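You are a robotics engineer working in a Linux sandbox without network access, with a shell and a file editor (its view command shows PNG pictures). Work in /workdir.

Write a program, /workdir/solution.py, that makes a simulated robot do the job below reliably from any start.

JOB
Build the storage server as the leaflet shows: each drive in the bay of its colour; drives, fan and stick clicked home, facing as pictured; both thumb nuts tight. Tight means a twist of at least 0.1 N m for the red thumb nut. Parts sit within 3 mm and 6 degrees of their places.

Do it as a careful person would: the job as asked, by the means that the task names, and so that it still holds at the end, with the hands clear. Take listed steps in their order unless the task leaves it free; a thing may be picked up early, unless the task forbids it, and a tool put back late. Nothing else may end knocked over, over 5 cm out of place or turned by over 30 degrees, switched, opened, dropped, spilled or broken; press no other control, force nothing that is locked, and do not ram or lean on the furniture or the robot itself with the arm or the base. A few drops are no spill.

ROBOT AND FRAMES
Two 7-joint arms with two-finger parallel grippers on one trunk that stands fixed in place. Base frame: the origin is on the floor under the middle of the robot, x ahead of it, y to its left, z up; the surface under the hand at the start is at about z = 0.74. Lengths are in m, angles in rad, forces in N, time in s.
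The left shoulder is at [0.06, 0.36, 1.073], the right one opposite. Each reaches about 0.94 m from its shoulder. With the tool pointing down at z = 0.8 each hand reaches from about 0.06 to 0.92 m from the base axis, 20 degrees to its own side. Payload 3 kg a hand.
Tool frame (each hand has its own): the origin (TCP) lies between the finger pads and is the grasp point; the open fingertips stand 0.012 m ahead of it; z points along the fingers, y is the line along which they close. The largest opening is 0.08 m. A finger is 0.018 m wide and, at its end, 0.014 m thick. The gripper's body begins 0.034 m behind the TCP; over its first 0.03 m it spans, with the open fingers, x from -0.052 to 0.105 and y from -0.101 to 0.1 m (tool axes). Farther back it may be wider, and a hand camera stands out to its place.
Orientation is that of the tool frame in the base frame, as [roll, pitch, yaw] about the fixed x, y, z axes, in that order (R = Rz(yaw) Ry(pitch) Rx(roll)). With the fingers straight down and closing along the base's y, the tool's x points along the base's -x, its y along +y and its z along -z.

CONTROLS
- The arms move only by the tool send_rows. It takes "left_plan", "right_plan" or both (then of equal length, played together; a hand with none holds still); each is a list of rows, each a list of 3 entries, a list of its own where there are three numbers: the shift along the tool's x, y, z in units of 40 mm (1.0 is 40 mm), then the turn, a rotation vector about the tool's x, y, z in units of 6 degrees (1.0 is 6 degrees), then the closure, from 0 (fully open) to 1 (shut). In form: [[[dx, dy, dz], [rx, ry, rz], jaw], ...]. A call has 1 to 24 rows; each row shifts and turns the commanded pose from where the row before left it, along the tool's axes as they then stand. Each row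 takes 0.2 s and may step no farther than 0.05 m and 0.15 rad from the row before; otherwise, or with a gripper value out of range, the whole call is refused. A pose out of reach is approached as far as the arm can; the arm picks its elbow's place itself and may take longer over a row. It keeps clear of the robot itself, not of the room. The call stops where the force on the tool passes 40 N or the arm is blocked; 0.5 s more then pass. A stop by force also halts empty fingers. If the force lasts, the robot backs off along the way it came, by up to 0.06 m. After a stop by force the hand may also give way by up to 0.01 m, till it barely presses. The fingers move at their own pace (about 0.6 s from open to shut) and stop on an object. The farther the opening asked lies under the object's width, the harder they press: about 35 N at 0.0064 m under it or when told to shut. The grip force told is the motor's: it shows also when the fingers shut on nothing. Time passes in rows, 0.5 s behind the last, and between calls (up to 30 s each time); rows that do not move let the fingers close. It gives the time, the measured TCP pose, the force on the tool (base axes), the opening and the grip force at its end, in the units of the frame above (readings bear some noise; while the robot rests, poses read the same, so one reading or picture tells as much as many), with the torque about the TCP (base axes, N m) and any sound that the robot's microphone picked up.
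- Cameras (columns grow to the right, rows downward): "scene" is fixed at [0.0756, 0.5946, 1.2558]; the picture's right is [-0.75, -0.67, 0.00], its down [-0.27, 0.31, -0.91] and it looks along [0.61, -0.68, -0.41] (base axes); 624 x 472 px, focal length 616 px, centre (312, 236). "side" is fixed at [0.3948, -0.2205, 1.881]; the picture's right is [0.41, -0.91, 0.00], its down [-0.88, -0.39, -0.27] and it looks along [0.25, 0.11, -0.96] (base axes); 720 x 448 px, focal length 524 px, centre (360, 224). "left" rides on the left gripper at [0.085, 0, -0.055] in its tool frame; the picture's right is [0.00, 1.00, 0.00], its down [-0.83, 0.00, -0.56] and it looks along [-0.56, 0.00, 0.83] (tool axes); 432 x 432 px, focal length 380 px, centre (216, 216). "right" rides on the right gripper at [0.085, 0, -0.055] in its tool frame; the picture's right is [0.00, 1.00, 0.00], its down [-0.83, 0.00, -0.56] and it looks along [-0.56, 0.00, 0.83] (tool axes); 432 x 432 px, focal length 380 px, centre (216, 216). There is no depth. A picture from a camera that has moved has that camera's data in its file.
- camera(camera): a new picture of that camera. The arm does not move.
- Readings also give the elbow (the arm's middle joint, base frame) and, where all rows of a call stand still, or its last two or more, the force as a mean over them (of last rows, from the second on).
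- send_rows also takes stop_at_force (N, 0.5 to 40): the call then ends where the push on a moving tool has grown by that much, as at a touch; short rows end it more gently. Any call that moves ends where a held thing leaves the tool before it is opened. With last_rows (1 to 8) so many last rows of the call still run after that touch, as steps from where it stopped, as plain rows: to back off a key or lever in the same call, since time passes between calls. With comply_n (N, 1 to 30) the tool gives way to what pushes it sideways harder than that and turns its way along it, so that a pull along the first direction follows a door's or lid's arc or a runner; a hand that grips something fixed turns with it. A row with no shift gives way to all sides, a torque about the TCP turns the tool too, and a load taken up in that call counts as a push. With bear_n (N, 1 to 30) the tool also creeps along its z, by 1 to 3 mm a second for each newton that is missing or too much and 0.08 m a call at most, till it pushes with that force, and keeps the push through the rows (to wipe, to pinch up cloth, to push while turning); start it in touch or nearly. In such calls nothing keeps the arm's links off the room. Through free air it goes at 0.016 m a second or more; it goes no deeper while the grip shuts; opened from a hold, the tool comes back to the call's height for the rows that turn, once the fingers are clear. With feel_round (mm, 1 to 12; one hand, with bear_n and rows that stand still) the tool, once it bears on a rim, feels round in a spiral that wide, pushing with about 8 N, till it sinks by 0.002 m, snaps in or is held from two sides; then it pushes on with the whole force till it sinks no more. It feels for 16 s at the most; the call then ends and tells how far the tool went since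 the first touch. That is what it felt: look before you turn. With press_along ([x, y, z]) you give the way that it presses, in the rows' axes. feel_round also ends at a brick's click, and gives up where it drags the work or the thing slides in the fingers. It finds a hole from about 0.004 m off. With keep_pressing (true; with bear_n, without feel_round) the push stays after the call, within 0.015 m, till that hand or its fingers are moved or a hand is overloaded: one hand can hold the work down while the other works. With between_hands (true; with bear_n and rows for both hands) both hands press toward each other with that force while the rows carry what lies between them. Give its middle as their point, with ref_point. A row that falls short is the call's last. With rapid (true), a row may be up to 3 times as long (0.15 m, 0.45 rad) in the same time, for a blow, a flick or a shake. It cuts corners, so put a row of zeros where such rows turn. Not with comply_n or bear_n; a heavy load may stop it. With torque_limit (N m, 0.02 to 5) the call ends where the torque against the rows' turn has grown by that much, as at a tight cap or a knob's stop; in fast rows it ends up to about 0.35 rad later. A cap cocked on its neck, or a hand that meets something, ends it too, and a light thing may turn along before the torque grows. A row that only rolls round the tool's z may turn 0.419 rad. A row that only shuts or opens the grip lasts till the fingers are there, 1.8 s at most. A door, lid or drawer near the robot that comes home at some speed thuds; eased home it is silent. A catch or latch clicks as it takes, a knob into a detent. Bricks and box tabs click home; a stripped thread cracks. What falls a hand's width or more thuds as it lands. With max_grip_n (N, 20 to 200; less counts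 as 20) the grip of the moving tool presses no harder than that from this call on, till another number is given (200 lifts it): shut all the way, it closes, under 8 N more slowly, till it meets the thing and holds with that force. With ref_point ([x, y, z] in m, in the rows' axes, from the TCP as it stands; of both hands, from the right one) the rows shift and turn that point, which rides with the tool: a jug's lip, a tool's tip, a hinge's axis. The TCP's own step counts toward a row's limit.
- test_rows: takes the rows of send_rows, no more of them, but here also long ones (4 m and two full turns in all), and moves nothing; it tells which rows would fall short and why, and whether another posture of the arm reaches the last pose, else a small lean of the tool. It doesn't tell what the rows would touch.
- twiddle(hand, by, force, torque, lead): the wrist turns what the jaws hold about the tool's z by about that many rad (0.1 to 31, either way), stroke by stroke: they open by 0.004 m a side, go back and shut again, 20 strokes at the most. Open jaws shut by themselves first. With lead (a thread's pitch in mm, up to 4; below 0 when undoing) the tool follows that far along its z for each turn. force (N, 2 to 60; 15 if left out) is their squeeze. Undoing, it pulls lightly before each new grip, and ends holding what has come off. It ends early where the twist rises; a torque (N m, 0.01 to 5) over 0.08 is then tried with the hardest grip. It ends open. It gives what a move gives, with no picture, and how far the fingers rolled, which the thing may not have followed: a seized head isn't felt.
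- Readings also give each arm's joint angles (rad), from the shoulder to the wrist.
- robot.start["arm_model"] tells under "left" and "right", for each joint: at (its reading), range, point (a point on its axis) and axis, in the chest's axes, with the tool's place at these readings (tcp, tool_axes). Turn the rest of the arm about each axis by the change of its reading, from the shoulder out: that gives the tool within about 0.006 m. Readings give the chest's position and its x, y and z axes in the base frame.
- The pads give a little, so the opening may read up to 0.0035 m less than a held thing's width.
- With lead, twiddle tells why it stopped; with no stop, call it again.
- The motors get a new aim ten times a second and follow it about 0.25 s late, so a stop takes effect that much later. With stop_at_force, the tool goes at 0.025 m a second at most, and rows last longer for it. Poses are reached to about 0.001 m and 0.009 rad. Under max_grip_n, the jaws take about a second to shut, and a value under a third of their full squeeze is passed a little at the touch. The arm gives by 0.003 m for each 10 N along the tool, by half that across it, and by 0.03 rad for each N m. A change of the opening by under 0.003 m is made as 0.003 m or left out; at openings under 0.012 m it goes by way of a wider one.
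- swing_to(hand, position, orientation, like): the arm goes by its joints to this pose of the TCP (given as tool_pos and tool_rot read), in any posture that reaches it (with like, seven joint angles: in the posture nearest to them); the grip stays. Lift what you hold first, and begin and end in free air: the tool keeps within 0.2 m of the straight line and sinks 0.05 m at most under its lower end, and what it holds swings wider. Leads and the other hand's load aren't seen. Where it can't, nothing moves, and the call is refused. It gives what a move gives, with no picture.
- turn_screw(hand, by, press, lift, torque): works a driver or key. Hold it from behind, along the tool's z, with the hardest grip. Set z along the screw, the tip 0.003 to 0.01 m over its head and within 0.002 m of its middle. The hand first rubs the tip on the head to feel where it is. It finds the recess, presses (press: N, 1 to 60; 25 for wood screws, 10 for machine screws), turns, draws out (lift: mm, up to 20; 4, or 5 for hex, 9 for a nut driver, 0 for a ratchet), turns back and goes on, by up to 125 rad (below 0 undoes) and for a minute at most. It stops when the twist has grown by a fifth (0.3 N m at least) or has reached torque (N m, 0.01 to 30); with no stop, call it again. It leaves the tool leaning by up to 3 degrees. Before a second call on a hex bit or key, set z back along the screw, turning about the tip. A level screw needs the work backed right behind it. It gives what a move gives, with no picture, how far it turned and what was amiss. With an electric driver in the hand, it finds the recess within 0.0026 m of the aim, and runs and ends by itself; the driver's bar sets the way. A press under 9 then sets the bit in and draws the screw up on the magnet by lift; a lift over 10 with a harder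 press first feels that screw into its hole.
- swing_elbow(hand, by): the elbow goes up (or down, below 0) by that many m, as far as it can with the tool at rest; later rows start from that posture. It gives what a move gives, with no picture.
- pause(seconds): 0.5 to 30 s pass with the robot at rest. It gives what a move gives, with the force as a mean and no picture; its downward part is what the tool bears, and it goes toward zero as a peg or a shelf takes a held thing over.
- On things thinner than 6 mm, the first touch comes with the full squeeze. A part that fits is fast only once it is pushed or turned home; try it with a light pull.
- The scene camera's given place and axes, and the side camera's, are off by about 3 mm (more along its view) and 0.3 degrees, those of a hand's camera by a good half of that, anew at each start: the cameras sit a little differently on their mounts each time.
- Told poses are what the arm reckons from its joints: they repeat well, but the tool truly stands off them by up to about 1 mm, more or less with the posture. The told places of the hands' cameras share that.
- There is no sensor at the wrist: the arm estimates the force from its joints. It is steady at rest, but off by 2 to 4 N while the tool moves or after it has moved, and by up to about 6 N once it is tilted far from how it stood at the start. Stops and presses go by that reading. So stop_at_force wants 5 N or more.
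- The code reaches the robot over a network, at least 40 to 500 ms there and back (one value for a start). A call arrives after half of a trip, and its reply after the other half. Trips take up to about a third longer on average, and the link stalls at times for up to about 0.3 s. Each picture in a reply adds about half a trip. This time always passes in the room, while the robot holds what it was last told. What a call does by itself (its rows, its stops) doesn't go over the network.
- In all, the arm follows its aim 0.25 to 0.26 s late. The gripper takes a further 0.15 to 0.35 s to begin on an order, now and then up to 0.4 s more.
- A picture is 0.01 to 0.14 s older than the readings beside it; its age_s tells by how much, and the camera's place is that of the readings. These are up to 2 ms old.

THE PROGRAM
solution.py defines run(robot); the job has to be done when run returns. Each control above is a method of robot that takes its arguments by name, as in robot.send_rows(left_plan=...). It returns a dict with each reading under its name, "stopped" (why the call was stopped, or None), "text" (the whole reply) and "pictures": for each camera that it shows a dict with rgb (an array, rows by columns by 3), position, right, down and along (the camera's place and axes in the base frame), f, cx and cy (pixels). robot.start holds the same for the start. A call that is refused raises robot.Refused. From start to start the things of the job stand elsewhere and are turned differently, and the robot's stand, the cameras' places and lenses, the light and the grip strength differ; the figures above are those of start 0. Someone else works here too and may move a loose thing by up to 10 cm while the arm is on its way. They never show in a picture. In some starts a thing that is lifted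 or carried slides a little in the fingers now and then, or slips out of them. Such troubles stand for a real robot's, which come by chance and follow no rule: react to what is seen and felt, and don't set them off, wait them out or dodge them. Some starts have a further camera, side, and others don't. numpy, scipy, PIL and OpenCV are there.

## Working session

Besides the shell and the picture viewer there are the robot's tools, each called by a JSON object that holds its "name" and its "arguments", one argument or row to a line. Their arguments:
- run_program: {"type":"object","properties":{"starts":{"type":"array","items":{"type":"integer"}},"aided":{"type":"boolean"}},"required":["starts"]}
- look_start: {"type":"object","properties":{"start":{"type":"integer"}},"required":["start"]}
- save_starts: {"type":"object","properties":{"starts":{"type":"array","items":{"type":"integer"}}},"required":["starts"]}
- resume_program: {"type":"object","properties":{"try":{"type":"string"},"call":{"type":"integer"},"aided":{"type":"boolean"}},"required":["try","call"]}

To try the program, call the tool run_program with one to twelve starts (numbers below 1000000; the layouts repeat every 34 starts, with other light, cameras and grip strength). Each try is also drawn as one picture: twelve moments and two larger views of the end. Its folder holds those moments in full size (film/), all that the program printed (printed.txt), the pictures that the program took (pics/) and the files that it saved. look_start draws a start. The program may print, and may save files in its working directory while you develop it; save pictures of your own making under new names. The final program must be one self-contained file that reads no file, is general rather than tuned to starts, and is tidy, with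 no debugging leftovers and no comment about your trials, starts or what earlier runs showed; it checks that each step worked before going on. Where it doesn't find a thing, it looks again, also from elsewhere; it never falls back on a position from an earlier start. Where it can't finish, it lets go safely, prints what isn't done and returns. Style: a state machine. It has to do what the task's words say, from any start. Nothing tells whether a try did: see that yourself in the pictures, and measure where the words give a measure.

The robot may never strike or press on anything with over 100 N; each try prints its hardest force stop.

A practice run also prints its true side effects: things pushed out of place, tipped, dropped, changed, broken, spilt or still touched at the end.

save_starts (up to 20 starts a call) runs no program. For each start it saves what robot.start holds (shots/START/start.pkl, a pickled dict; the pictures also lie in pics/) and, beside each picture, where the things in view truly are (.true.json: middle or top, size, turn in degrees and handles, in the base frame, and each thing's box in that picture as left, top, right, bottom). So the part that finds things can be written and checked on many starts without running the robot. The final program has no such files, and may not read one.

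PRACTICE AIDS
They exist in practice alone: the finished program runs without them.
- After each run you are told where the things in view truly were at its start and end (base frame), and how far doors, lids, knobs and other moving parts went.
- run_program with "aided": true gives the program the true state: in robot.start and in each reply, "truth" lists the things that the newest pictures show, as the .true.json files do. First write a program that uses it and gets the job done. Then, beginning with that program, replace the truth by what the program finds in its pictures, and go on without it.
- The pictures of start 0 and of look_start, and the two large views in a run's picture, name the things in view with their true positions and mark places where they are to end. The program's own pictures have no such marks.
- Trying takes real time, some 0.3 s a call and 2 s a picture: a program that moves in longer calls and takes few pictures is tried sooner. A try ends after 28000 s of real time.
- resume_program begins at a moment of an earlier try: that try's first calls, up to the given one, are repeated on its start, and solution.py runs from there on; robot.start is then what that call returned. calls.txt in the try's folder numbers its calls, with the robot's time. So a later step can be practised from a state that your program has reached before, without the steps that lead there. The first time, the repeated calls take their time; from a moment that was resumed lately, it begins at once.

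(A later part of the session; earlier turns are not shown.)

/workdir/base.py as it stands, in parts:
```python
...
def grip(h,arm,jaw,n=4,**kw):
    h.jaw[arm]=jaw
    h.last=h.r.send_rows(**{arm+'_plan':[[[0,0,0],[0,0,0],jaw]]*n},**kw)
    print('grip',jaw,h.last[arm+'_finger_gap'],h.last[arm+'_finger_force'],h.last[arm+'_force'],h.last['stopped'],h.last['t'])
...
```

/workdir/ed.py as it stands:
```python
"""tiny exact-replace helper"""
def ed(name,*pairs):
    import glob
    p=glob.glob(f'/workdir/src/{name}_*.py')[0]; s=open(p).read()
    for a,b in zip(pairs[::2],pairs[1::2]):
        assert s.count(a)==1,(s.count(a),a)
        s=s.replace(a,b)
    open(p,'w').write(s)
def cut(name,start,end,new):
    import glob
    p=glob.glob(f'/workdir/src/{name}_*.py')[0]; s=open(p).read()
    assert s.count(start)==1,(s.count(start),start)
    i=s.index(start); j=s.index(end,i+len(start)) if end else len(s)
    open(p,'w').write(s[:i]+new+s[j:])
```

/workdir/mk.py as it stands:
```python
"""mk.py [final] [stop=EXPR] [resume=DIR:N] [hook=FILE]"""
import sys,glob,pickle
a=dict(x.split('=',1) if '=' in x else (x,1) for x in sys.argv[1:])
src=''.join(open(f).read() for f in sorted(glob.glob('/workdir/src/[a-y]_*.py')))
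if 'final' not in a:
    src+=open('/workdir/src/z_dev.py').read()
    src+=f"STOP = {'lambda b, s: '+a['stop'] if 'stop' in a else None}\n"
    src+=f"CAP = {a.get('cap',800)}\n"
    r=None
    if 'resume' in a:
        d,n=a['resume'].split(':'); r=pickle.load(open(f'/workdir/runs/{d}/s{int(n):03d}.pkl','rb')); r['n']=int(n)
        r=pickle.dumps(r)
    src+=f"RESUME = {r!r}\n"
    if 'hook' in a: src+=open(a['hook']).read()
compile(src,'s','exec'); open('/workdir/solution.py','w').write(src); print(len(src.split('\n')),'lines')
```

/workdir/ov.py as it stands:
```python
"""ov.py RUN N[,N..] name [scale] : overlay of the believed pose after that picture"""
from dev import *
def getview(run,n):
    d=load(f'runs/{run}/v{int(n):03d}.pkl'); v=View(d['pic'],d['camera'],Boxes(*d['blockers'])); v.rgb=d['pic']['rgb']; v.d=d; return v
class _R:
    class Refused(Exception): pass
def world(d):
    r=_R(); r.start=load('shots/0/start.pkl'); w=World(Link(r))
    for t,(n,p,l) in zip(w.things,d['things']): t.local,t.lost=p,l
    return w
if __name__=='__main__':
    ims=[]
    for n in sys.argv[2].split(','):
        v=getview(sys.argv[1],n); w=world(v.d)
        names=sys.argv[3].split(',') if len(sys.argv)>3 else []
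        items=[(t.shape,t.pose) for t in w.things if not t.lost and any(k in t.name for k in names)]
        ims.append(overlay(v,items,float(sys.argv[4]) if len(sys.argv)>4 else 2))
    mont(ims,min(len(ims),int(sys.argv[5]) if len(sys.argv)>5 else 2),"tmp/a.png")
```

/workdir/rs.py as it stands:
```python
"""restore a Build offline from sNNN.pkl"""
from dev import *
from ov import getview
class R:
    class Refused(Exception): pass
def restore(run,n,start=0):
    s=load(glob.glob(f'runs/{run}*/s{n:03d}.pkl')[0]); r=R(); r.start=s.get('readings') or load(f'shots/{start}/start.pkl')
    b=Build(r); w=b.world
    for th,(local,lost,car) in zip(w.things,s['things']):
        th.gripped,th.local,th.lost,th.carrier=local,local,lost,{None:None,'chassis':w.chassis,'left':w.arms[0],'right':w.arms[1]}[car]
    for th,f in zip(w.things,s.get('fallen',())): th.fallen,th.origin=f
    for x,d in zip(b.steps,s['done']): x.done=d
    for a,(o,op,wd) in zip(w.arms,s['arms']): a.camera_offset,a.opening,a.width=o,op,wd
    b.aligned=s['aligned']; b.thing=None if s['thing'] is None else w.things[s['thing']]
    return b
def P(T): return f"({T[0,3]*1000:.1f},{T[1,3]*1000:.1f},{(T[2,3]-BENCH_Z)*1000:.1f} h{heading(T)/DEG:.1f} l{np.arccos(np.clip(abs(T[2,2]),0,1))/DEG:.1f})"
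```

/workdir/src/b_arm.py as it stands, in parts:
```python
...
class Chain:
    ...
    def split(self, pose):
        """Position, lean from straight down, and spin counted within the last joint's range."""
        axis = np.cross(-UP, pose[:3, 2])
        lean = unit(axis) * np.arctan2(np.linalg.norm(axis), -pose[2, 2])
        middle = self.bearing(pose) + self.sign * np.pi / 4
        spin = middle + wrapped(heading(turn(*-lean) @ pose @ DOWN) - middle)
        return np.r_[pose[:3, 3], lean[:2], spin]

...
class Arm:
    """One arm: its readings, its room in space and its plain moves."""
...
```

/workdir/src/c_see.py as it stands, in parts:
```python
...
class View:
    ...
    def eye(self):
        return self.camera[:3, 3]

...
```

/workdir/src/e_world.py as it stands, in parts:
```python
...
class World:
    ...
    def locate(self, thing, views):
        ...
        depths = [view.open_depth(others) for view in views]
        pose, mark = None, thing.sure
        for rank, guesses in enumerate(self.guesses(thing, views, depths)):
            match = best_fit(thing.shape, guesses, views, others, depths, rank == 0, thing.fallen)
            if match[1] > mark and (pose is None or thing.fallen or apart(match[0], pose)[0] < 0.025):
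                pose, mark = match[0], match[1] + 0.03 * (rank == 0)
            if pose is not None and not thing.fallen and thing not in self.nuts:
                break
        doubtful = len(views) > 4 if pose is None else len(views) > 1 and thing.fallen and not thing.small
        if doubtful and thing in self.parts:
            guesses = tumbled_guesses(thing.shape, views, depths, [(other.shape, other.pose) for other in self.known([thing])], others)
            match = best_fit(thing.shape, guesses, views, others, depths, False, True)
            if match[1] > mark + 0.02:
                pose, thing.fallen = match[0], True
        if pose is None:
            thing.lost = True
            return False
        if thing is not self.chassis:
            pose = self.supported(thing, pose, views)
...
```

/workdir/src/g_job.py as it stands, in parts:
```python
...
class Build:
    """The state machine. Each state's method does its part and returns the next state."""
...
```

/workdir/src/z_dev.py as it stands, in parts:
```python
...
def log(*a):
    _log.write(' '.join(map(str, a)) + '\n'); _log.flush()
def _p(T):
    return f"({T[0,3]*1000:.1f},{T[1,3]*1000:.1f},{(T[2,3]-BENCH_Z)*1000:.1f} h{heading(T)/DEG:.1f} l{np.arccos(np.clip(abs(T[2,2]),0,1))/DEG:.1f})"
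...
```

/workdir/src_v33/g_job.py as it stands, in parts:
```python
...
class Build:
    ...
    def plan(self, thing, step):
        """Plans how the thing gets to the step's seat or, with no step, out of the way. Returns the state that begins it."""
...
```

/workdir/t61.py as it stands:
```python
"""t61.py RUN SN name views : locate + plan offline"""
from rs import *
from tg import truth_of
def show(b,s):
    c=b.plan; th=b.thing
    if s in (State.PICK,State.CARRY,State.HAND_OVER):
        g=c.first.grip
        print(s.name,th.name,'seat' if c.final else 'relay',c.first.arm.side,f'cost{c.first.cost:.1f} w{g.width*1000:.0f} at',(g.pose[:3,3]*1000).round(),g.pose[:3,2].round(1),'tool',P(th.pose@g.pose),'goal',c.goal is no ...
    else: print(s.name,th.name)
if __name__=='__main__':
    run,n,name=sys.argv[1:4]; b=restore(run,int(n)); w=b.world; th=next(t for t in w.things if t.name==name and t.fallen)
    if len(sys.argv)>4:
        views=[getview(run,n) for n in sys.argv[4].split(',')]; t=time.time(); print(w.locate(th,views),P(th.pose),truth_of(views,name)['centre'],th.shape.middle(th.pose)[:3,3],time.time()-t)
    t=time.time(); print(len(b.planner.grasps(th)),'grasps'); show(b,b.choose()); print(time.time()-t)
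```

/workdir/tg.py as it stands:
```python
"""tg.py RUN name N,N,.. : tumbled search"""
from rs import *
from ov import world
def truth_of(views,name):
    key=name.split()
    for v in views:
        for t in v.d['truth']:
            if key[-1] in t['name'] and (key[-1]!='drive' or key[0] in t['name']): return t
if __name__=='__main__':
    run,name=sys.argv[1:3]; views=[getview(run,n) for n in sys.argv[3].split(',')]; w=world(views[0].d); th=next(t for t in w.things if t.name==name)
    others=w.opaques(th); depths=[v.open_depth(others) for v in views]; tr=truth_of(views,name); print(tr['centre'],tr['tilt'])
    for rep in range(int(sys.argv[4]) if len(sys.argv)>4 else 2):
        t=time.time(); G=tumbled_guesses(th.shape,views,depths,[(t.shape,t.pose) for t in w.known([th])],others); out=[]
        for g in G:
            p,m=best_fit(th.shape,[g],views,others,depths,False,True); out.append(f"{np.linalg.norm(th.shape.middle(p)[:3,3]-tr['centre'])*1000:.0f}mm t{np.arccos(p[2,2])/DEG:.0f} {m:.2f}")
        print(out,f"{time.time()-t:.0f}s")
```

```bash
cd /workdir && python - <<'E'
from ed import *
ed('e','''        doubtful = len(views) > 4 if pose is None else len(views) > 1 and thing.fallen and not thing.small
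        if doubtful and thing in self.parts:
''','''        if thing in self.parts and len(views) > (1 if thing.fallen else 4) and (pose is None or thing.fallen and not thing.small):
''')
E
(timeout 500 python t61.py 037_start1025 72 "green drive" 76,78,83,85 & timeout 500 python t61.py 037_start1023 97 "blue drive" 99,101,106,108; wait)
```

```text
True (670.1,84.6,59.6 h-80.7 l81.7) [0.718, 0.09, 0.794] [0.72 0.09 0.79] 24.73224425315857
0 grasps
PICK yellow drive seat left cost0.0 w70 at [ 0.  0. 86.] [ 0.  0. -1.] tool (661.3,206.3,90.2 h90.5 l0.3) goal (666.3,-111.6,28.7 h-89.0 l0.3) 
0.7262632846832275
True (619.2,-58.6,90.3 h91.8 l64.5) [0.617, -0.014, 0.808] [ 0.62 -0.01  0.81] 24.69189476966858
21 grasps
PICK blue drive seat right cost0.6 w70 at [ 7.  0. 22.] [-1.   0.   0.3] tool (618.0,-35.6,87.5 h-87.0 l10.5) goal (617.1,-125.3,28.4 h-90.4 l0.2) via (587.8,-40.6,271.4 h-66.0 l55.1) tool(605.7,27.6,320.5 h114.0 l55.1)
0.8633191585540771
```

```bash
cd /workdir && cat > h5.py <<'E'

import zlib
ODDS = dict(drive=0.3, filter=0.7, fan=0.3, panel=0.12, lid=0.3, nut=0.2, stick=0.4)
_rng = [None]; _due = [None]; _had = set()
_pk = Build.pick
def _pick(self):
    if _rng[0] is None: _rng[0] = np.random.default_rng(zlib.crc32(np.asarray(self.link.robot.start['left_tool_pos']).tobytes()) + 1)
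    r = _pk(self); th = self.thing; _due[0] = None
    if th.carrier is not None and self.plan.final and not self.plan.first.grip.snug and id(th) not in _had:
        _had.add(id(th))
        if _rng[0].random() < ODDS[th.name.split()[-1]] and not th.fallen: _due[0] = (self.link.readings['t'] + _rng[0].uniform(1, 7.5), th)
    return r
Build.pick = _pick
_send = Arm.send
def _snd(self, steps, **o):
    due = _due[0]
    if due and due[1].carrier is self:
        k = max(int((due[0] - self.link.readings['t']) / 0.2), 0)
        if k < len(steps):
            _due[0] = None; op = self.opening
            if k: _send(self, steps[:k], **o)
            log('DROP', due[1].name, _p(due[1].pose))
            self.opening = min(self.width + 0.008, 0.08); _send(self, steps[k:k + 2] + [np.eye(4)] * 6)
            self.opening = op; r = dict(_send(self, [np.eye(4)] * 3)); r['stopped'] = 'it slipped'
            return r
    return _send(self, steps, **o)
Arm.send = _snd
E
python mk.py hook=h5.py && timeout 570 python sv.py 0 1 2>&1 | tail -20
```

```text
2275 lines
28 82 60 63 72 77 57 63 62 67 62 35 66 75 70 72 76 69 |  bench[-283.   98.] 14s
0  88 67 67 79 79 67 68 68 68 63 42 71 76 68 79 82 80 |  bench[-284.  100.] 16s
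9  88 57 65 76 80 70 70 73 72 71 54 72 77 73 85 84 80 |  bench[-284.   98.] 18s
25 89 70 69 76 79 66 65 67 70 64 44 73 74 69 82 82 82 |  bench[-284.   97.] 20s
34 85 70 69 74 77 64 67 65 67 59 36 72 68 66 77 80 79 |  bench[-284.   97.] 19s
40 86 58 66 79 76 63 68 65 72 67 40 69 75 71 78 77 73 |  bench[-283.   97.] 16s
46 86 64 70 78 80 71 71 72 71 62 48 75 75 71 80 83 81 |  bench[-284.   97.] 17s
58 90 67 64 73 73 71 72 74 70 64 48 74 75 70 81 80 78 |  bench[-284.  101.] 19s
71 87 64 65 79 78 64 70 67 69 52 38 68 77 72 74 76 70 |  bench[-284.   98.] 22s
73 86 50 65 72 74 61 64 59 61 56 37 65 65 59 73 82 74 |  bench[-285.   97.] 21s
83 90 64 66 76 82 71 66 71 74 65 39 70 80 76 81 80 76 |  bench[-285.  100.] 22s
84 84 68 67 67 78 67 67 69 67 61 40 63 72 68 44? 81 70 |  bench[-285.   98.] 23s
85 91 66 69 76 78 65 68 67 72 62 47 73 71 70 84 83 81 |  bench[-285.   97.] 22s
88 82 66 67 70 82 75 68 72 74 66 40 68 80 71 79 83 72 |  bench[-284.   98.] 18s
89 90 63 67 77 77 65 68 68 70 67 49 69 67 62 81 81 79 |  bench[-285.  100.] 22s
90 85 56 66 74 79 67 66 65 69 59 44 71 67 66 82 79 75 |  bench[-286.   97.] 23s
91 89 55 65 69 74 67 60 67 67 60 43 67 74 71 82 77 74 |  bench[-284.   98.] 24s
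93 91 76 70 78 81 69 68 68 71 61 45 70 70 64 82 82 81 |  bench[-284.   98.] 22s
96 88 67 71 79 83 66 74 71 76 67 43 76 81 73 83 83 78 |  bench[-285.   97.] 17s
99 89 66 68 76 79 61 65 61 63 57 36 65 72 68 75 82 77 |  bench[-285.   97.] 22s
```

```bash
cd /workdir && cat sv.py && tail -5 solution.py && grep -c "ODDS" solution.py
```

```text
"""offline survey on saved pictures: marks / false marks"""
from rs import *
from ov import world
import copy
marks=[]
import dev
_bf=dev.best_fit
def bf(*a,**k):
    p,m=_bf(*a,**k); marks.append(m); return p,m
dev.best_fit=bf
RUNS=['014_start7','015_start28','016_start0','018_start9','031_start25']+[f'030_start{s}' for s in (34,40,46,58)]+[d[5:] for d in sorted(glob.glob('runs/033_*'))]
KEY={'chassis':'chassis','lid':'lid','dust filter':'filter','boot stick':'stick','fan':'fan','thumb nut':'nut','side panel':'panel'}
if __name__=='__main__':
  for run in RUNS[int(sys.argv[1])::int(sys.argv[2])]:
    ns=sorted(int(f[-7:-4]) for f in glob.glob(f'runs/{run}/v*.pkl'))[:4]
    views=[getview(run,n) for n in ns]; r=R(); r.start=load('shots/0/start.pkl'); w=World(Link(r))
    truth=[t for v in views for t in v.d['truth'] or []]; out=[]; t0=time.time()
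    for th in w.things:
        marks.clear(); ok=w.locate(th,views); s=f"{max(marks)*100:2.0f}"
        key=KEY.get(th.name, th.name.split()[0]+' taped' if 'drive' in th.name else None)
        if not ok: s+='?'
        elif key and truth:
            e=min([np.linalg.norm(np.array(t['centre'])-th.shape.middle(th.pose)[:3,3]) for t in truth if key in t['name']] or [0])
            if e>0.005: s+=f'!{e*1000:.0f}'
        out.append(s)
    dt=time.time()-t0
    false=[]
    if len(sys.argv)>3:
      for th in (w.chassis,w.lid,w.drives[0],w.drives[1],w.drives[3],w.filter,w.stick,w.fan,w.nuts[0]):
        d=copy.copy(th); d.lost=True; d.sure=9; marks.clear(); w.locate(d,views); false.append(f"{max(marks)*100:2.0f}")
    print(run[9:].ljust(2),' '.join(out),'|',' '.join(false),f"bench{(place(inverse(w.bench.pose),w.rack.pose[:3,3])*1000)[:2].round()} {dt:.0f}s",flush=True)
            self.opening = min(self.width + 0.008, 0.08); _send(self, steps[k:k + 2] + [np.eye(4)] * 6)
            self.opening = op; r = dict(_send(self, [np.eye(4)] * 3)); r['stopped'] = 'it slipped'
            return r
    return _send(self, steps, **o)
Arm.send = _snd
2
```

```bash
cd /workdir && grep -m3 "locate fan" runs/033_start84/log.txt
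```

```text
      locate fan False [0.0, 0.3, 0.38, 0.4] (0.0,0.0,-740.0 h-90.0 l0.0) d[0. 0. 0.][0. 0. 0.] 6.5s
      locate fan True [0.0, 0.29, 0.72] (774.3,130.7,4.2 h-90.0 l0.3) d 2.0s
```

{"name": "run_program", "arguments": {
  "starts": [1061,1062,1063,1064,1065,1066,1067,1068,1070,1071,1072,1073],
  "aided": true
}}

```text
start 1061: the program ran to its end; ended at 1339 s after 337 calls; force stops 0; side effects: none; picture: runs/038_start1061/film.png
truly, at the start (base frame, m): server chassis middle [0.729, -0.086, 0.812], turned 110.0 degrees; dust filter middle [0.725, 0.195, 0.792], turned -90.0 degrees; clear side panel middle [0.586, -0.37, 0.795], turned -90.0 degrees; clear side panel middle [0.634, -0.37, 0.795], turned -90.0 degrees; server lid middle [0.825, -0.466, 0.754], turned -27.0 degrees; red taped drive middle [0.61, 0.161, 0.794], turned -90.0 degrees; yellow taped drive middle [0.61, 0.255, 0.794], turned -90.0 degrees; green taped drive middle [0.61, 0.114, 0.794], turned -90.0 degrees; blue taped drive middle [0.61, 0.208, 0.794], turned -90.0 degrees; server fan middle [0.842, 0.345, 0.752], turned 177.0 degrees; red thumb nut middle [0.556, 0.047, 0.747], turned -138.0 degrees; red thumb nut middle [0.582, -0.016, 0.747], turned 72.0 degrees; purple boot stick middle [0.71, 0.255, 0.765], turned -90.0 degrees
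truly, at the end (base frame, m): server chassis middle [0.605, -0.081, 0.812], turned -93.0 degrees; dust filter middle [0.624, 0.003, 0.816], turned -93.0 degrees; clear side panel middle [0.564, -0.079, 0.819], turned -93.0 degrees; clear side panel middle [0.673, -0.084, 0.819], turned -93.0 degrees; server lid middle [0.619, -0.081, 0.886], turned -94.0 degrees; red taped drive middle [0.622, -0.034, 0.82], turned -93.0 degrees; yellow taped drive middle [0.62, -0.066, 0.82], turned -93.0 degrees; green taped drive middle [0.618, -0.098, 0.82], turned -93.0 degrees; blue taped drive middle [0.616, -0.13, 0.82], turned -94.0 degrees; server fan middle [0.614, -0.168, 0.808], turned -93.0 degrees; red thumb nut middle [0.626, 0.035, 0.883], turned -153.0 degrees; red thumb nut middle [0.612, -0.198, 0.883], turned 72.0 degrees; purple boot stick middle [0.573, 0.077, 0.749], turned 18.0 degrees
truly, parts that move: shipping carton right flap turns from 0 (shut) to 200 (open) degrees: 150 at the start, 150 to 150 on the way, 150 at the end
CARRY: the boot stick slipped out
CHOOSE: no way to take the boot stick
CHOOSE: no way to take the boot stick
CHOOSE: no way to take the boot stick
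CHOOSE: no way to take the boot stick
CHOOSE: no way to take the boot stick
CHOOSE: no way to take the boot stick
CHOOSE: no way to take the boot stick
CHOOSE: no way to take the boot stick
CHOOSE: no way to take the boot stick
CHOOSE: no way to take the boot stick
Not done: boot stick

start 1062: the program ran to its end; ended at 1422 s after 384 calls; force stops 0; side effects: none; picture: runs/038_start1062/film.png
truly, at the start (base frame, m): server chassis middle [0.714, 0.037, 0.812], turned -90.0 degrees; dust filter middle [0.725, 0.295, 0.792], turned -90.0 degrees; clear side panel middle [0.586, -0.27, 0.795], turned -90.0 degrees; clear side panel middle [0.634, -0.27, 0.795], turned -90.0 degrees; server lid middle [0.799, -0.353, 0.754], turned 105.0 degrees; red taped drive middle [0.61, 0.261, 0.794], turned -90.0 degrees; yellow taped drive middle [0.61, 0.355, 0.794], turned -90.0 degrees; green taped drive middle [0.61, 0.214, 0.794], turned -90.0 degrees; blue taped drive middle [0.61, 0.308, 0.794], turned -90.0 degrees; server fan middle [0.871, 0.115, 0.752], turned 146.0 degrees; red thumb nut middle [0.595, -0.01, 0.747], turned -95.0 degrees; red thumb nut middle [0.59, -0.114, 0.747], turned -36.0 degrees; purple boot stick middle [0.71, 0.355, 0.765], turned -90.0 degrees
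truly, at the end (base frame, m): server chassis middle [0.604, 0.019, 0.812], turned -91.0 degrees; dust filter middle [0.725, 0.295, 0.792], turned -90.0 degrees; clear side panel middle [0.587, -0.27, 0.795], turned -90.0 degrees; clear side panel middle [0.634, -0.27, 0.795], turned -90.0 degrees; server lid middle [0.799, -0.353, 0.754], turned 105.0 degrees; red taped drive middle [0.62, 0.067, 0.821], turned -91.0 degrees; yellow taped drive middle [0.619, 0.035, 0.82], turned -91.0 degrees; green taped drive middle [0.618, 0.003, 0.82], turned -91.0 degrees; blue taped drive middle [0.617, -0.029, 0.82], turned -91.0 degrees; server fan middle [0.871, 0.115, 0.752], turned 146.0 degrees; red thumb nut middle [0.538, -0.222, 0.747], turned -95.0 degrees; red thumb nut middle [0.537, -0.262, 0.747], turned -35.0 degrees; purple boot stick middle [0.71, 0.355, 0.765], turned -90.0 degrees
CARRY: the yellow drive slipped out
CARRY: the red drive slipped out
SURVEY: not found: red drive
SURVEY: not found: red drive
SURVEY: not found: red drive
SURVEY: not found: red drive
SURVEY: not found: red drive
SURVEY: not found: red drive
SURVEY: not found: red drive
SURVEY: not found: red drive
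SURVEY: not found: red drive
Not done: red drive, fan, dust filter, side panel, side panel, lid, thumb nut, thumb nut, boot stick

start 1063: the program ran to its end; ended at 1106 s after 279 calls; force stops 0; side effects: wnas blue on the floor; picture: runs/038_start1063/film.png
truly, at the start (base frame, m): server chassis middle [0.723, -0.067, 0.812], turned -85.0 degrees; dust filter middle [0.775, 0.195, 0.792], turned -90.0 degrees; clear side panel middle [0.636, -0.37, 0.795], turned -90.0 degrees; clear side panel middle [0.684, -0.37, 0.795], turned -90.0 degrees; server lid middle [0.837, -0.425, 0.754], turned -101.0 degrees; red taped drive middle [0.66, 0.161, 0.794], turned -90.0 degrees; yellow taped drive middle [0.66, 0.255, 0.794], turned -90.0 degrees; green taped drive middle [0.66, 0.114, 0.794], turned -90.0 degrees; blue taped drive middle [0.66, 0.208, 0.794], turned -90.0 degrees; server fan middle [0.844, 0.323, 0.755], turned 48.0 degrees; red thumb nut middle [0.593, 0.004, 0.747], turned -170.0 degrees; red thumb nut middle [0.573, -0.397, 0.747], turned 11.0 degrees; purple boot stick middle [0.76, 0.255, 0.765], turned -90.0 degrees
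truly, at the end (base frame, m): server chassis middle [0.652, -0.077, 0.812], turned -90.0 degrees; dust filter middle [0.775, 0.195, 0.792], turned -90.0 degrees; clear side panel middle [0.636, -0.37, 0.795], turned -90.0 degrees; clear side panel middle [0.684, -0.37, 0.795], turned -90.0 degrees; server lid middle [0.837, -0.425, 0.754], turned -101.0 degrees; red taped drive middle [0.66, 0.161, 0.794], turned -90.0 degrees; yellow taped drive middle [0.66, 0.255, 0.794], turned -90.0 degrees; green taped drive middle [0.66, 0.114, 0.794], turned -90.0 degrees; blue taped drive middle [0.956, 0.217, 0.007], turned 8.0 degrees; server fan middle [0.844, 0.323, 0.755], turned 48.0 degrees; red thumb nut middle [0.585, 0.317, 0.747], turned -169.0 degrees; red thumb nut middle [0.573, -0.397, 0.747], turned 11.0 degrees; purple boot stick middle [0.76, 0.255, 0.765], turned -90.0 degrees
CARRY: the left hand did not arrive: it slipped
SURVEY: not found: blue drive
SURVEY: not found: blue drive
SURVEY: not found: blue drive
SURVEY: not found: blue drive
SURVEY: not found: blue drive
SURVEY: not found: blue drive
SURVEY: not found: blue drive
SURVEY: not found: blue drive
SURVEY: not found: blue drive
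Not done: blue drive, green drive, yellow drive, red drive, fan, dust filter, side panel, side panel, lid, thumb nut, thumb nut, boot stick

start 1064: the program ran to its end; ended at 1155 s after 359 calls; force stops 0; side effects: wnas filter is still touched; picture: runs/038_start1064/film.png
truly, at the start (base frame, m): server chassis middle [0.75, -0.019, 0.812], turned -86.0 degrees; dust filter middle [0.725, 0.245, 0.792], turned -90.0 degrees; clear side panel middle [0.586, -0.32, 0.795], turned -90.0 degrees; clear side panel middle [0.634, -0.32, 0.795], turned -90.0 degrees; server lid middle [0.777, -0.313, 0.754], turned -87.0 degrees; red taped drive middle [0.61, 0.211, 0.794], turned -90.0 degrees; yellow taped drive middle [0.61, 0.305, 0.794], turned -90.0 degrees; green taped drive middle [0.61, 0.164, 0.794], turned -90.0 degrees; blue taped drive middle [0.61, 0.258, 0.794], turned -90.0 degrees; server fan middle [0.886, 0.351, 0.752], turned 80.0 degrees; red thumb nut middle [0.53, 0.214, 0.747], turned 121.0 degrees; red thumb nut middle [0.623, -0.029, 0.747], turned -173.0 degrees; purple boot stick middle [0.71, 0.305, 0.765], turned -90.0 degrees
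truly, at the end (base frame, m): server chassis middle [0.606, -0.028, 0.812], turned -88.0 degrees; dust filter middle [0.475, 0.5, 1.11], turned 27.0 degrees; clear side panel middle [0.586, -0.32, 0.795], turned -90.0 degrees; clear side panel middle [0.634, -0.32, 0.795], turned -90.0 degrees; server lid middle [0.777, -0.313, 0.754], turned -87.0 degrees; red taped drive middle [0.618, 0.021, 0.82], turned -88.0 degrees; yellow taped drive middle [0.619, -0.011, 0.82], turned -88.0 degrees; green taped drive middle [0.62, -0.043, 0.82], turned -88.0 degrees; blue taped drive middle [0.621, -0.075, 0.82], turned -88.0 degrees; server fan middle [0.622, -0.114, 0.808], turned -88.0 degrees; red thumb nut middle [0.53, 0.214, 0.747], turned 121.0 degrees; red thumb nut middle [0.537, -0.333, 0.747], turned -174.0 degrees; purple boot stick middle [0.71, 0.305, 0.765], turned -90.0 degrees
truly, parts that move: shipping carton right flap turns from 0 (shut) to 200 (open) degrees: 150 at the start, 150 to 150 on the way, 150 at the end
CARRY: the fan slipped out
SURVEY: not found: fan
INSERT: the fan did not reach its place
CARRY: the left hand did not arrive: it slipped
PICK: the jaws did not get round the dust filter
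PICK: the jaws did not get round the dust filter
PICK: the jaws did not get round the dust filter
PICK: the left hand missed the dust filter
PICK: the jaws did not get round the dust filter
PICK: the jaws did not get round the dust filter
CHOOSE: no way to take the dust filter
CHOOSE: no way to take the dust filter
CHOOSE: no way to take the dust filter
Not done: dust filter, side panel, side panel, lid, thumb nut, thumb nut, boot stick

start 1065: the program ran to its end; ended at 2064 s after 421 calls; force stops 0; side effects: none; picture: runs/038_start1065/film.png
truly, at the start (base frame, m): server chassis middle [0.733, -0.015, 0.812], turned -90.0 degrees; dust filter middle [0.725, 0.245, 0.792], turned -90.0 degrees; clear side panel middle [0.586, -0.32, 0.795], turned -90.0 degrees; clear side panel middle [0.634, -0.32, 0.795], turned -90.0 degrees; server lid middle [0.842, -0.426, 0.754], turned -179.0 degrees; red taped drive middle [0.61, 0.211, 0.794], turned -90.0 degrees; yellow taped drive middle [0.61, 0.305, 0.794], turned -90.0 degrees; green taped drive middle [0.61, 0.164, 0.794], turned -90.0 degrees; blue taped drive middle [0.61, 0.258, 0.794], turned -90.0 degrees; server fan middle [0.804, 0.354, 0.755], turned 42.0 degrees; red thumb nut middle [0.575, 0.111, 0.747], turned 55.0 degrees; red thumb nut middle [0.569, -0.115, 0.747], turned -176.0 degrees; purple boot stick middle [0.71, 0.305, 0.765], turned -90.0 degrees; leaflet middle [0.959, 0.019, 0.873], turned -91.0 degrees
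truly, at the end (base frame, m): server chassis middle [0.6, -0.025, 0.812], turned -89.0 degrees; dust filter middle [0.611, 0.06, 0.816], turned -89.0 degrees; clear side panel middle [0.56, -0.026, 0.819], turned -89.0 degrees; clear side panel middle [0.667, -0.024, 0.819], turned -89.0 degrees; server lid middle [0.614, -0.024, 0.886], turned 91.0 degrees; red taped drive middle [0.613, 0.023, 0.82], turned -88.0 degrees; yellow taped drive middle [0.613, -0.009, 0.82], turned -89.0 degrees; green taped drive middle [0.614, -0.041, 0.82], turned -88.0 degrees; blue taped drive middle [0.615, -0.073, 0.82], turned -88.0 degrees; server fan middle [0.615, -0.112, 0.808], turned -89.0 degrees; red thumb nut middle [0.611, 0.092, 0.883], turned -1.0 degrees; red thumb nut middle [0.616, -0.142, 0.883], turned 176.0 degrees; purple boot stick middle [0.537, -0.111, 0.789], turned -90.0 degrees
truly, parts that move: shipping carton right flap turns from 0 (shut) to 200 (open) degrees: 150 at the start, 150 to 150 on the way, 150 at the end
CARRY: the dust filter slipped out
CARRY: the right hand did not arrive: it slipped
CHECK: the thumb nut is not home
CARRY: the boot stick slipped out
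The server is built.

start 1066: the program ran to its end; ended at 1240 s after 313 calls; force stops 0; side effects: wnas yellow on the floor; picture: runs/038_start1066/film.png
truly, at the start (base frame, m): server chassis middle [0.717, -0.003, 0.812], turned 20.0 degrees; dust filter middle [0.725, 0.245, 0.792], turned -90.0 degrees; clear side panel middle [0.586, -0.32, 0.795], turned -90.0 degrees; clear side panel middle [0.634, -0.32, 0.795], turned -90.0 degrees; server lid middle [0.758, -0.386, 0.754], turned 86.0 degrees; red taped drive middle [0.61, 0.211, 0.794], turned -90.0 degrees; yellow taped drive middle [0.61, 0.305, 0.794], turned -90.0 degrees; green taped drive middle [0.61, 0.164, 0.794], turned -90.0 degrees; blue taped drive middle [0.61, 0.258, 0.794], turned -90.0 degrees; server fan middle [0.581, 0.381, 0.755], turned 90.0 degrees; red thumb nut middle [0.545, -0.264, 0.747], turned 103.0 degrees; red thumb nut middle [0.846, 0.209, 0.747], turned 89.0 degrees; purple boot stick middle [0.71, 0.305, 0.765], turned -90.0 degrees
truly, at the end (base frame, m): 
CARRY: the left hand did not arrive: it slipped
SURVEY: not found: yellow drive
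SURVEY: not found: yellow drive
SURVEY: not found: yellow drive
SURVEY: not found: yellow drive
SURVEY: not found: yellow drive
SURVEY: not found: yellow drive
SURVEY: not found: yellow drive
SURVEY: not found: yellow drive
SURVEY: not found: yellow drive
Not done: yellow drive, red drive, fan, dust filter, side panel, side panel, lid, thumb nut, thumb nut, boot stick

start 1067: the program ran to its end; ended at 812 s after 293 calls; force stops 0; side effects: none; picture: runs/038_start1067/film.png
truly, at the start (base frame, m): server chassis middle [0.759, -0.088, 0.812], turned -100.0 degrees; dust filter middle [0.725, 0.195, 0.792], turned -90.0 degrees; clear side panel middle [0.586, -0.37, 0.795], turned -90.0 degrees; clear side panel middle [0.634, -0.37, 0.795], turned -90.0 degrees; server lid middle [0.871, -0.4, 0.754], turned 0.0 degrees; red taped drive middle [0.61, 0.161, 0.794], turned -90.0 degrees; yellow taped drive middle [0.61, 0.255, 0.794], turned -90.0 degrees; green taped drive middle [0.61, 0.114, 0.794], turned -90.0 degrees; blue taped drive middle [0.61, 0.208, 0.794], turned -90.0 degrees; server fan middle [0.634, 0.341, 0.752], turned 143.0 degrees; red thumb nut middle [0.827, 0.1, 0.747], turned 107.0 degrees; red thumb nut middle [0.581, -0.138, 0.747], turned -171.0 degrees; purple boot stick middle [0.71, 0.255, 0.765], turned -90.0 degrees; leaflet middle [0.998, -0.084, 0.873], turned -91.0 degrees
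truly, at the end (base frame, m): server chassis middle [0.604, -0.077, 0.812], turned -90.0 degrees; dust filter middle [0.617, 0.008, 0.816], turned -90.0 degrees; clear side panel middle [0.587, -0.37, 0.795], turned -90.0 degrees; clear side panel middle [0.74, -0.071, 0.741], turned -92.0 degrees; server lid middle [0.871, -0.4, 0.754], turned 0.0 degrees; red taped drive middle [0.618, -0.029, 0.82], turned -90.0 degrees; yellow taped drive middle [0.618, -0.061, 0.82], turned -90.0 degrees; green taped drive middle [0.618, -0.093, 0.82], turned -90.0 degrees; blue taped drive middle [0.618, -0.125, 0.82], turned -90.0 degrees; server fan middle [0.618, -0.164, 0.808], turned -90.0 degrees; red thumb nut middle [0.827, 0.1, 0.747], turned 107.0 degrees; red thumb nut middle [0.538, -0.322, 0.747], turned -171.0 degrees; purple boot stick middle [0.71, 0.255, 0.765], turned -90.0 degrees
CARRY: the left hand did not arrive: it slipped
CHECK: the side panel is not home
CHOOSE: no way to move the side panel
CHOOSE: no way to move the side panel
CHOOSE: no way to move the side panel
CHOOSE: no way to move the side panel
CHOOSE: no way to move the side panel
CHOOSE: no way to move the side panel
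CHOOSE: no way to move the side panel
CHOOSE: no way to move the side panel
CHOOSE: no way to move the side panel
CHOOSE: no way to move the side panel
CHOOSE: no way to move the side panel
CHOOSE: no way to move the side panel
CHOOSE: no way to move the side panel
CHOOSE: no way to move the side panel
CHOOSE: no way to move the side panel
CHOOSE: no way to move the side panel
CHOOSE: no way to move the side panel
CHOOSE: no way to move the side panel
CHOOSE: no way to move the side panel
Not done: side panel, side panel, lid, thumb nut, thumb nut, boot stick

start 1068: the program ran to its end; ended at 143 s after 30 calls; force stops 0; side effects: none; picture: runs/038_start1068/film.png
truly, at the start (base frame, m): server chassis middle [0.728, -0.042, 0.812], turned -85.0 degrees; dust filter middle [0.725, 0.245, 0.792], turned -90.0 degrees; clear side panel middle [0.586, -0.32, 0.795], turned -90.0 degrees; clear side panel middle [0.634, -0.32, 0.795], turned -90.0 degrees; server lid middle [0.789, -0.357, 0.754], turned 74.0 degrees; red taped drive middle [0.61, 0.211, 0.794], turned -90.0 degrees; yellow taped drive middle [0.61, 0.305, 0.794], turned -90.0 degrees; green taped drive middle [0.61, 0.164, 0.794], turned -90.0 degrees; blue taped drive middle [0.61, 0.258, 0.794], turned -90.0 degrees; server fan middle [0.827, 0.153, 0.752], turned -10.0 degrees; red thumb nut middle [0.565, -0.147, 0.747], turned -124.0 degrees; red thumb nut middle [0.53, -0.316, 0.747], turned 80.0 degrees; purple boot stick middle [0.71, 0.305, 0.765], turned -90.0 degrees
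truly, at the end (base frame, m): server chassis middle [0.728, -0.042, 0.812], turned -85.0 degrees; dust filter middle [0.725, 0.245, 0.792], turned -90.0 degrees; clear side panel middle [0.586, -0.32, 0.795], turned -90.0 degrees; clear side panel middle [0.634, -0.32, 0.795], turned -90.0 degrees; server lid middle [0.789, -0.357, 0.754], turned 74.0 degrees; red taped drive middle [0.61, 0.211, 0.794], turned -90.0 degrees; yellow taped drive middle [0.61, 0.305, 0.794], turned -90.0 degrees; green taped drive middle [0.61, 0.164, 0.794], turned -90.0 degrees; blue taped drive middle [0.61, 0.258, 0.794], turned -90.0 degrees; server fan middle [0.827, 0.153, 0.752], turned -10.0 degrees; red thumb nut middle [0.565, -0.147, 0.747], turned -123.0 degrees; red thumb nut middle [0.53, -0.316, 0.747], turned 80.0 degrees; purple boot stick middle [0.71, 0.305, 0.765], turned -90.0 degrees
CARRY: the right hand has no free way
CARRY: the right hand has no free way
CARRY: the right hand has no free way
CARRY: the right hand has no free way
CARRY: the right hand has no free way
CARRY: the right hand has no free way
CARRY: the right hand has no free way
CARRY: the right hand has no free way
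CARRY: the right hand has no free way
CARRY: the right hand has no free way
Not done: blue drive, green drive, yellow drive, red drive, fan, dust filter, side panel, side panel, lid, thumb nut, thumb nut, boot stick

start 1070: the program ran to its end; ended at 1460 s after 383 calls; force stops 0; side effects: none; picture: runs/038_start1070/film.png
truly, at the start (base frame, m): server chassis middle [0.79, -0.085, 0.812], turned 59.0 degrees; dust filter middle [0.775, 0.195, 0.792], turned -90.0 degrees; clear side panel middle [0.636, -0.37, 0.795], turned -90.0 degrees; clear side panel middle [0.684, -0.37, 0.795], turned -90.0 degrees; server lid middle [0.796, -0.449, 0.754], turned 84.0 degrees; red taped drive middle [0.66, 0.161, 0.794], turned -90.0 degrees; yellow taped drive middle [0.66, 0.255, 0.794], turned -90.0 degrees; green taped drive middle [0.66, 0.114, 0.794], turned -90.0 degrees; blue taped drive middle [0.66, 0.208, 0.794], turned -90.0 degrees; server fan middle [0.775, 0.13, 0.784], turned -90.0 degrees; red thumb nut middle [0.877, 0.122, 0.747], turned 161.0 degrees; red thumb nut middle [0.598, -0.416, 0.747], turned 121.0 degrees; purple boot stick middle [0.76, 0.255, 0.765], turned -90.0 degrees
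truly, at the end (base frame, m): server chassis middle [0.656, -0.08, 0.812], turned -86.0 degrees; dust filter middle [0.775, 0.195, 0.792], turned -90.0 degrees; clear side panel middle [0.636, -0.37, 0.795], turned -90.0 degrees; clear side panel middle [0.684, -0.37, 0.795], turned -90.0 degrees; server lid middle [0.796, -0.449, 0.754], turned 84.0 degrees; red taped drive middle [0.66, 0.161, 0.794], turned -90.0 degrees; yellow taped drive middle [0.747, -0.014, 0.78], turned 179.0 degrees; green taped drive middle [0.671, -0.095, 0.82], turned -86.0 degrees; blue taped drive middle [0.673, -0.127, 0.82], turned -86.0 degrees; server fan middle [0.775, 0.13, 0.784], turned -90.0 degrees; red thumb nut middle [0.877, 0.122, 0.747], turned 161.0 degrees; red thumb nut middle [0.598, -0.416, 0.747], turned 121.0 degrees; purple boot stick middle [0.76, 0.255, 0.765], turned -90.0 degrees
CARRY: the blue drive slipped out
PICK: the right hand missed the blue drive
CARRY: the left hand did not arrive: it slipped
Not done: yellow drive, red drive, fan, dust filter, side panel, side panel, lid, thumb nut, thumb nut, boot stick

start 1071: the program ran to its end; ended at 1593 s after 362 calls; force stops 0; side effects: none; picture: runs/038_start1071/film.png
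truly, at the start (base frame, m): server chassis middle [0.753, -0.174, 0.812], turned 171.0 degrees; dust filter middle [0.775, 0.095, 0.792], turned -90.0 degrees; clear side panel middle [0.636, -0.47, 0.795], turned -90.0 degrees; clear side panel middle [0.684, -0.47, 0.795], turned -90.0 degrees; server lid middle [0.823, -0.546, 0.754], turned 99.0 degrees; red taped drive middle [0.66, 0.061, 0.794], turned -90.0 degrees; yellow taped drive middle [0.66, 0.155, 0.794], turned -90.0 degrees; green taped drive middle [0.66, 0.014, 0.794], turned -90.0 degrees; blue taped drive middle [0.66, 0.108, 0.794], turned -90.0 degrees; server fan middle [0.668, 0.239, 0.755], turned 90.0 degrees; red thumb nut middle [0.882, -0.329, 0.747], turned -138.0 degrees; red thumb nut middle [0.578, -0.144, 0.747], turned 46.0 degrees; purple boot stick middle [0.76, 0.155, 0.765], turned -90.0 degrees
truly, at the end (base frame, m): server chassis middle [0.65, -0.18, 0.812], turned -92.0 degrees; dust filter middle [0.667, -0.096, 0.816], turned -92.0 degrees; clear side panel middle [0.613, -0.179, 0.819], turned -92.0 degrees; clear side panel middle [0.719, -0.183, 0.819], turned -92.0 degrees; server lid middle [0.665, -0.181, 0.886], turned 88.0 degrees; red taped drive middle [0.666, -0.133, 0.82], turned -92.0 degrees; yellow taped drive middle [0.665, -0.165, 0.82], turned -92.0 degrees; green taped drive middle [0.664, -0.197, 0.82], turned -92.0 degrees; blue taped drive middle [0.663, -0.229, 0.82], turned -92.0 degrees; server fan middle [0.661, -0.268, 0.808], turned -92.0 degrees; red thumb nut middle [0.66, -0.298, 0.883], turned -20.0 degrees; red thumb nut middle [0.669, -0.064, 0.883], turned 36.0 degrees; purple boot stick middle [0.583, -0.263, 0.789], turned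 -92.0 degrees
CHECK: the thumb nut is not home
The server is built.

start 1072: the program ran to its end; ended at 702 s after 194 calls; force stops 1, the hardest at 40 N; side effects: none; picture: runs/038_start1072/film.png
truly, at the start (base frame, m): server chassis middle [0.798, -0.132, 0.812], turned -81.0 degrees; dust filter middle [0.775, 0.145, 0.792], turned -90.0 degrees; clear side panel middle [0.636, -0.42, 0.795], turned -90.0 degrees; clear side panel middle [0.684, -0.42, 0.795], turned -90.0 degrees; server lid middle [0.9, -0.482, 0.754], turned 142.0 degrees; red taped drive middle [0.66, 0.111, 0.794], turned -90.0 degrees; yellow taped drive middle [0.66, 0.205, 0.794], turned -90.0 degrees; green taped drive middle [0.66, 0.064, 0.794], turned -90.0 degrees; blue taped drive middle [0.66, 0.158, 0.794], turned -90.0 degrees; server fan middle [0.622, -0.127, 0.752], turned -50.0 degrees; red thumb nut middle [0.619, -0.004, 0.747], turned -24.0 degrees; red thumb nut middle [0.641, -0.054, 0.747], turned 25.0 degrees; purple boot stick middle [0.76, 0.205, 0.765], turned -90.0 degrees
truly, at the end (base frame, m): server chassis middle [0.652, -0.128, 0.812], turned -87.0 degrees; dust filter middle [0.775, 0.145, 0.792], turned -90.0 degrees; clear side panel middle [0.636, -0.42, 0.795], turned -90.0 degrees; clear side panel middle [0.684, -0.42, 0.795], turned -90.0 degrees; server lid middle [0.9, -0.482, 0.754], turned 142.0 degrees; red taped drive middle [0.66, 0.111, 0.794], turned -90.0 degrees; yellow taped drive middle [0.66, 0.205, 0.794], turned -90.0 degrees; green taped drive middle [0.669, 0.064, 0.802], turned -90.0 degrees; blue taped drive middle [0.669, -0.175, 0.82], turned -87.0 degrees; server fan middle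 [0.874, 0.137, 0.752], turned -177.0 degrees; red thumb nut middle [0.586, 0.269, 0.747], turned -25.0 degrees; red thumb nut middle [0.586, 0.229, 0.747], turned 24.0 degrees; purple boot stick middle [0.76, 0.205, 0.765], turned -90.0 degrees
CARRY: the left hand did not arrive: stopped in row 12 (left hand): the held thing left the tool; the commanded pose is now the measured one
CARRY: the green drive slipped out
PICK: the left hand met something on its way down
PICK: the left hand met something on its way down
PICK: the left hand met something on its way down
PICK: the right hand met something on its way down
PICK: the left hand met something on its way down
PICK: the left hand met something on its way down
PICK: the right hand met something on its way down
PICK: the left hand met something on its way down
PICK: the left hand met something on its way down
Not done: green drive, yellow drive, red drive, fan, dust filter, side panel, side panel, lid, thumb nut, thumb nut, boot stick

start 1073: the program ran to its end; ended at 1455 s after 338 calls; force stops 0; side effects: wnas yellow on the floor; picture: runs/038_start1073/film.png
truly, at the start (base frame, m): server chassis middle [0.734, -0.096, 0.812], turned -103.0 degrees; dust filter middle [0.725, 0.195, 0.792], turned -90.0 degrees; clear side panel middle [0.586, -0.37, 0.795], turned -90.0 degrees; clear side panel middle [0.634, -0.37, 0.795], turned -90.0 degrees; server lid middle [0.774, -0.391, 0.754], turned 96.0 degrees; red taped drive middle [0.61, 0.161, 0.794], turned -90.0 degrees; yellow taped drive middle [0.61, 0.255, 0.794], turned -90.0 degrees; green taped drive middle [0.61, 0.114, 0.794], turned -90.0 degrees; blue taped drive middle [0.61, 0.208, 0.794], turned -90.0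 degrees; server fan middle [0.807, 0.223, 0.755], turned 0.0 degrees; red thumb nut middle [0.598, -0.184, 0.747], turned -19.0 degrees; red thumb nut middle [0.548, -0.202, 0.747], turned -115.0 degrees; purple boot stick middle [0.71, 0.255, 0.765], turned -90.0 degrees
truly, at the end (base frame, m): server chassis middle [0.601, -0.077, 0.812], turned -91.0 degrees; dust filter middle [0.725, 0.195, 0.792], turned -90.0 degrees; clear side panel middle [0.586, -0.37, 0.795], turned -90.0 degrees; clear side panel middle [0.634, -0.37, 0.795], turned -90.0 degrees; server lid middle [0.774, -0.391, 0.754], turned 96.0 degrees; red taped drive middle [0.61, 0.161, 0.794], turned -90.0 degrees; yellow taped drive middle [0.029, -0.324, 0.007], turned -172.0 degrees; green taped drive middle [0.615, -0.093, 0.82], turned -90.0 degrees; blue taped drive middle [0.614, -0.125, 0.82], turned -91.0 degrees; server fan middle [0.807, 0.223, 0.755], turned 0.0 degrees; red thumb nut middle [0.536, -0.483, 0.747], turned -22.0 degrees; red thumb nut middle [0.536, -0.323, 0.747], turned -115.0 degrees; purple boot stick middle [0.71, 0.255, 0.765], turned -90.0 degrees
CARRY: the yellow drive slipped out
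SURVEY: not found: yellow drive
SURVEY: not found: yellow drive
SURVEY: not found: yellow drive
SURVEY: not found: yellow drive
SURVEY: not found: yellow drive
SURVEY: not found: yellow drive
SURVEY: not found: yellow drive
SURVEY: not found: yellow drive
SURVEY: not found: yellow drive
Not done: yellow drive, red drive, fan, dust filter, side panel, side panel, lid, thumb nut, thumb nut, boot stick
```

```bash
cd /workdir && for d in runs/038_*; do echo "== ${d#runs/038_start}"; grep -n -A0 "^DROP\|left the tool" $d/log.txt | cut -c1-170; done; echo; grep -n "" runs/038_start1068/log.txt | sed -n 30,62p | cut -c1-200
```

```text
== 1061
536:   #322 t1289 l 15  p[534.9  12.6  69. ] F[-1.1 -3.  -1.1] gap9.9/0 stopped in row 3 (left hand): the held thing left the tool; the commanded pose is now the measured
== 1062
182:DROP yellow drive (609.8,354.3,43.6 h-90.3 l0.1)
--
255:DROP red drive (620.1,66.8,80.5 h-91.5 l0.0)
== 1063
89:DROP blue drive (661.3,179.6,175.1 h-89.8 l0.4)
== 1064
277:DROP fan (785.7,-81.0,140.2 h90.1 l0.2)
--
417:DROP dust filter (724.5,247.7,176.6 h-90.1 l1.4)
== 1065
332:DROP dust filter (617.1,59.6,174.3 h-89.3 l0.0)
--
482:DROP lid (842.5,-426.1,174.6 h-179.5 l0.2)
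--
631:DROP boot stick (561.6,215.8,32.0 h-89.8 l0.4)
== 1066
146:DROP yellow drive (612.1,275.5,176.1 h-89.3 l0.7)
== 1067
300:DROP dust filter (669.9,101.3,175.6 h-90.0 l0.9)
== 1068
== 1070
99:   #62 t218 l 13  p[660.  208.6 213.2] F[-1.3  0.2 -1.1] gap61.9/0 stopped in row 11 (left hand): the held thing left the tool; the commanded pose is now the measured 
--
246:DROP yellow drive (664.5,53.8,175.2 h-87.3 l0.3)
== 1071
== 1072
68:   #37 t126 l 12  p[754.4 298.  242.8] F[-1.4 -0.2 -0.5] gap15.1/0 heard: thud | stopped in row 12 (left hand): the held thing left the tool; the commanded pose is now
69:TROUBLE the left hand did not arrive: stopped in row 12 (left hand): the held thing left the tool; the commanded pose is now the measured one
--
191:   #113 t367 r 13  p[660.1  64.6 198. ] F[ 0.2 -1.  -1.6] gap61.9/0 stopped in row 10 (right hand): the held thing left the tool; the commanded pose is now the measur
== 1073
193:DROP yellow drive (613.3,-61.4,175.2 h-91.3 l0.0)

30:      locate side panel True  (634.5,-319.2,4.2 h-90.0 l0.1) d 2.1s
31:      locate fan True [0.0, 0.84] (788.1,161.2,12.8 h-7.9 l89.8) d 3.3s
32:      locate thumb nut True [0.0, 0.86, 0.62, 0.61, 0.64, 0.62, 0.62, 0.56, 0.59, 0.58, 0.61, 0.62, 0.62, 0.59, 0.68] (564.2,-145.3,0.0 h-90.0 l0.0) d 12.8s
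33:      locate thumb nut True [0.0, 0.84, 0.6, 0.62, 0.61, 0.59, 0.59, 0.6, 0.59, 0.59, 0.62, 0.62, 0.59, 0.6, 0.68] (529.8,-315.0,0.0 h-90.0 l0.0) d 9.7s
34:CHOOSE 
35:   plan thumb nut relay right cost1.54 tool(564.2,-145.3,16.7 h-15.0 l30.0) goal(536.3,-411.3,0.0 h-45.1 l0.0)  64.9s
36:PICK thumb nut
37:   #14 t69 r 13  p[ 563.  -145.5  189.1] F[ 1.6 -0.3  0.1] gap38.1/0 
38:   #15 picture right
39:      locate thumb nut True [0.79, 0.8, 0.51, 0.53, 0.52, 0.53, 0.56, 0.54, 0.52, 0.54, 0.55, 0.54, 0.49, 0.5, 0.62] (565.6,-145.8,0.0 h-90.0 l0.0) d[0.6 1.4 0. ][0. 0. 0.] 1.0s
40:   #16 t77 r 14 {'stop_at_force': 10} p[ 564.6 -146.4   56.3] F[1.3 0.  0.5] gap38.1/0 
41:   #17 picture right
42:      locate thumb nut True [0.78, 0.78, 0.51, 0.48, 0.53, 0.5, 0.49, 0.5, 0.51, 0.47, 0.53, 0.55, 0.48, 0.51, 0.69] (565.2,-145.8,0.0 h-90.0 l0.0) d[ 0.  -0.4  0. ][0. 0. 0.] 1.5s
43:   #18 t81 r 6 {'stop_at_force': 10} p[ 565.3 -146.6   16.9] F[ 1.5 -0.1  0.9] gap38.1/0 
44:   #19 t82 r 2  p[ 565.4 -146.7   16.9] F[ 1.5 -0.2  1. ] gap16.9/20 
45:   #20 t84 r 8 {'stop_at_force': 25} p[ 564.5 -146.3   28.7] F[ 2.  -0.1 -0.1] gap16.9/21 
46:CARRY thumb nut
47:   #21 t88 r 14  p[ 564.3 -145.8  191.8] F[ 2.2 -1.1 -0.4] gap16.9/21 
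48:TROUBLE the right hand has no free way
49:RECOVER thumb nut
50:CHOOSE 
51:   plan thumb nut relay right cost0.00 tool(564.3,-145.8,191.8 h-15.0 l29.6) goal(536.3,-411.3,0.0 h-45.1 l0.0)  31.0s
52:CARRY thumb nut
53:TROUBLE the right hand has no free way
54:RECOVER thumb nut
55:CHOOSE 
56:   plan thumb nut relay right cost0.00 tool(564.3,-145.8,191.8 h-15.0 l29.6) goal(536.3,-411.3,0.0 h-45.1 l0.0)  29.3s
57:CARRY thumb nut
58:TROUBLE the right hand has no free way
59:RECOVER thumb nut
60:CHOOSE 
61:   plan thumb nut relay right cost0.00 tool(564.3,-145.8,191.8 h-15.0 l29.6) goal(536.3,-411.3,0.0 h-45.1 l0.0)  29.9s
62:CARRY thumb nut
```

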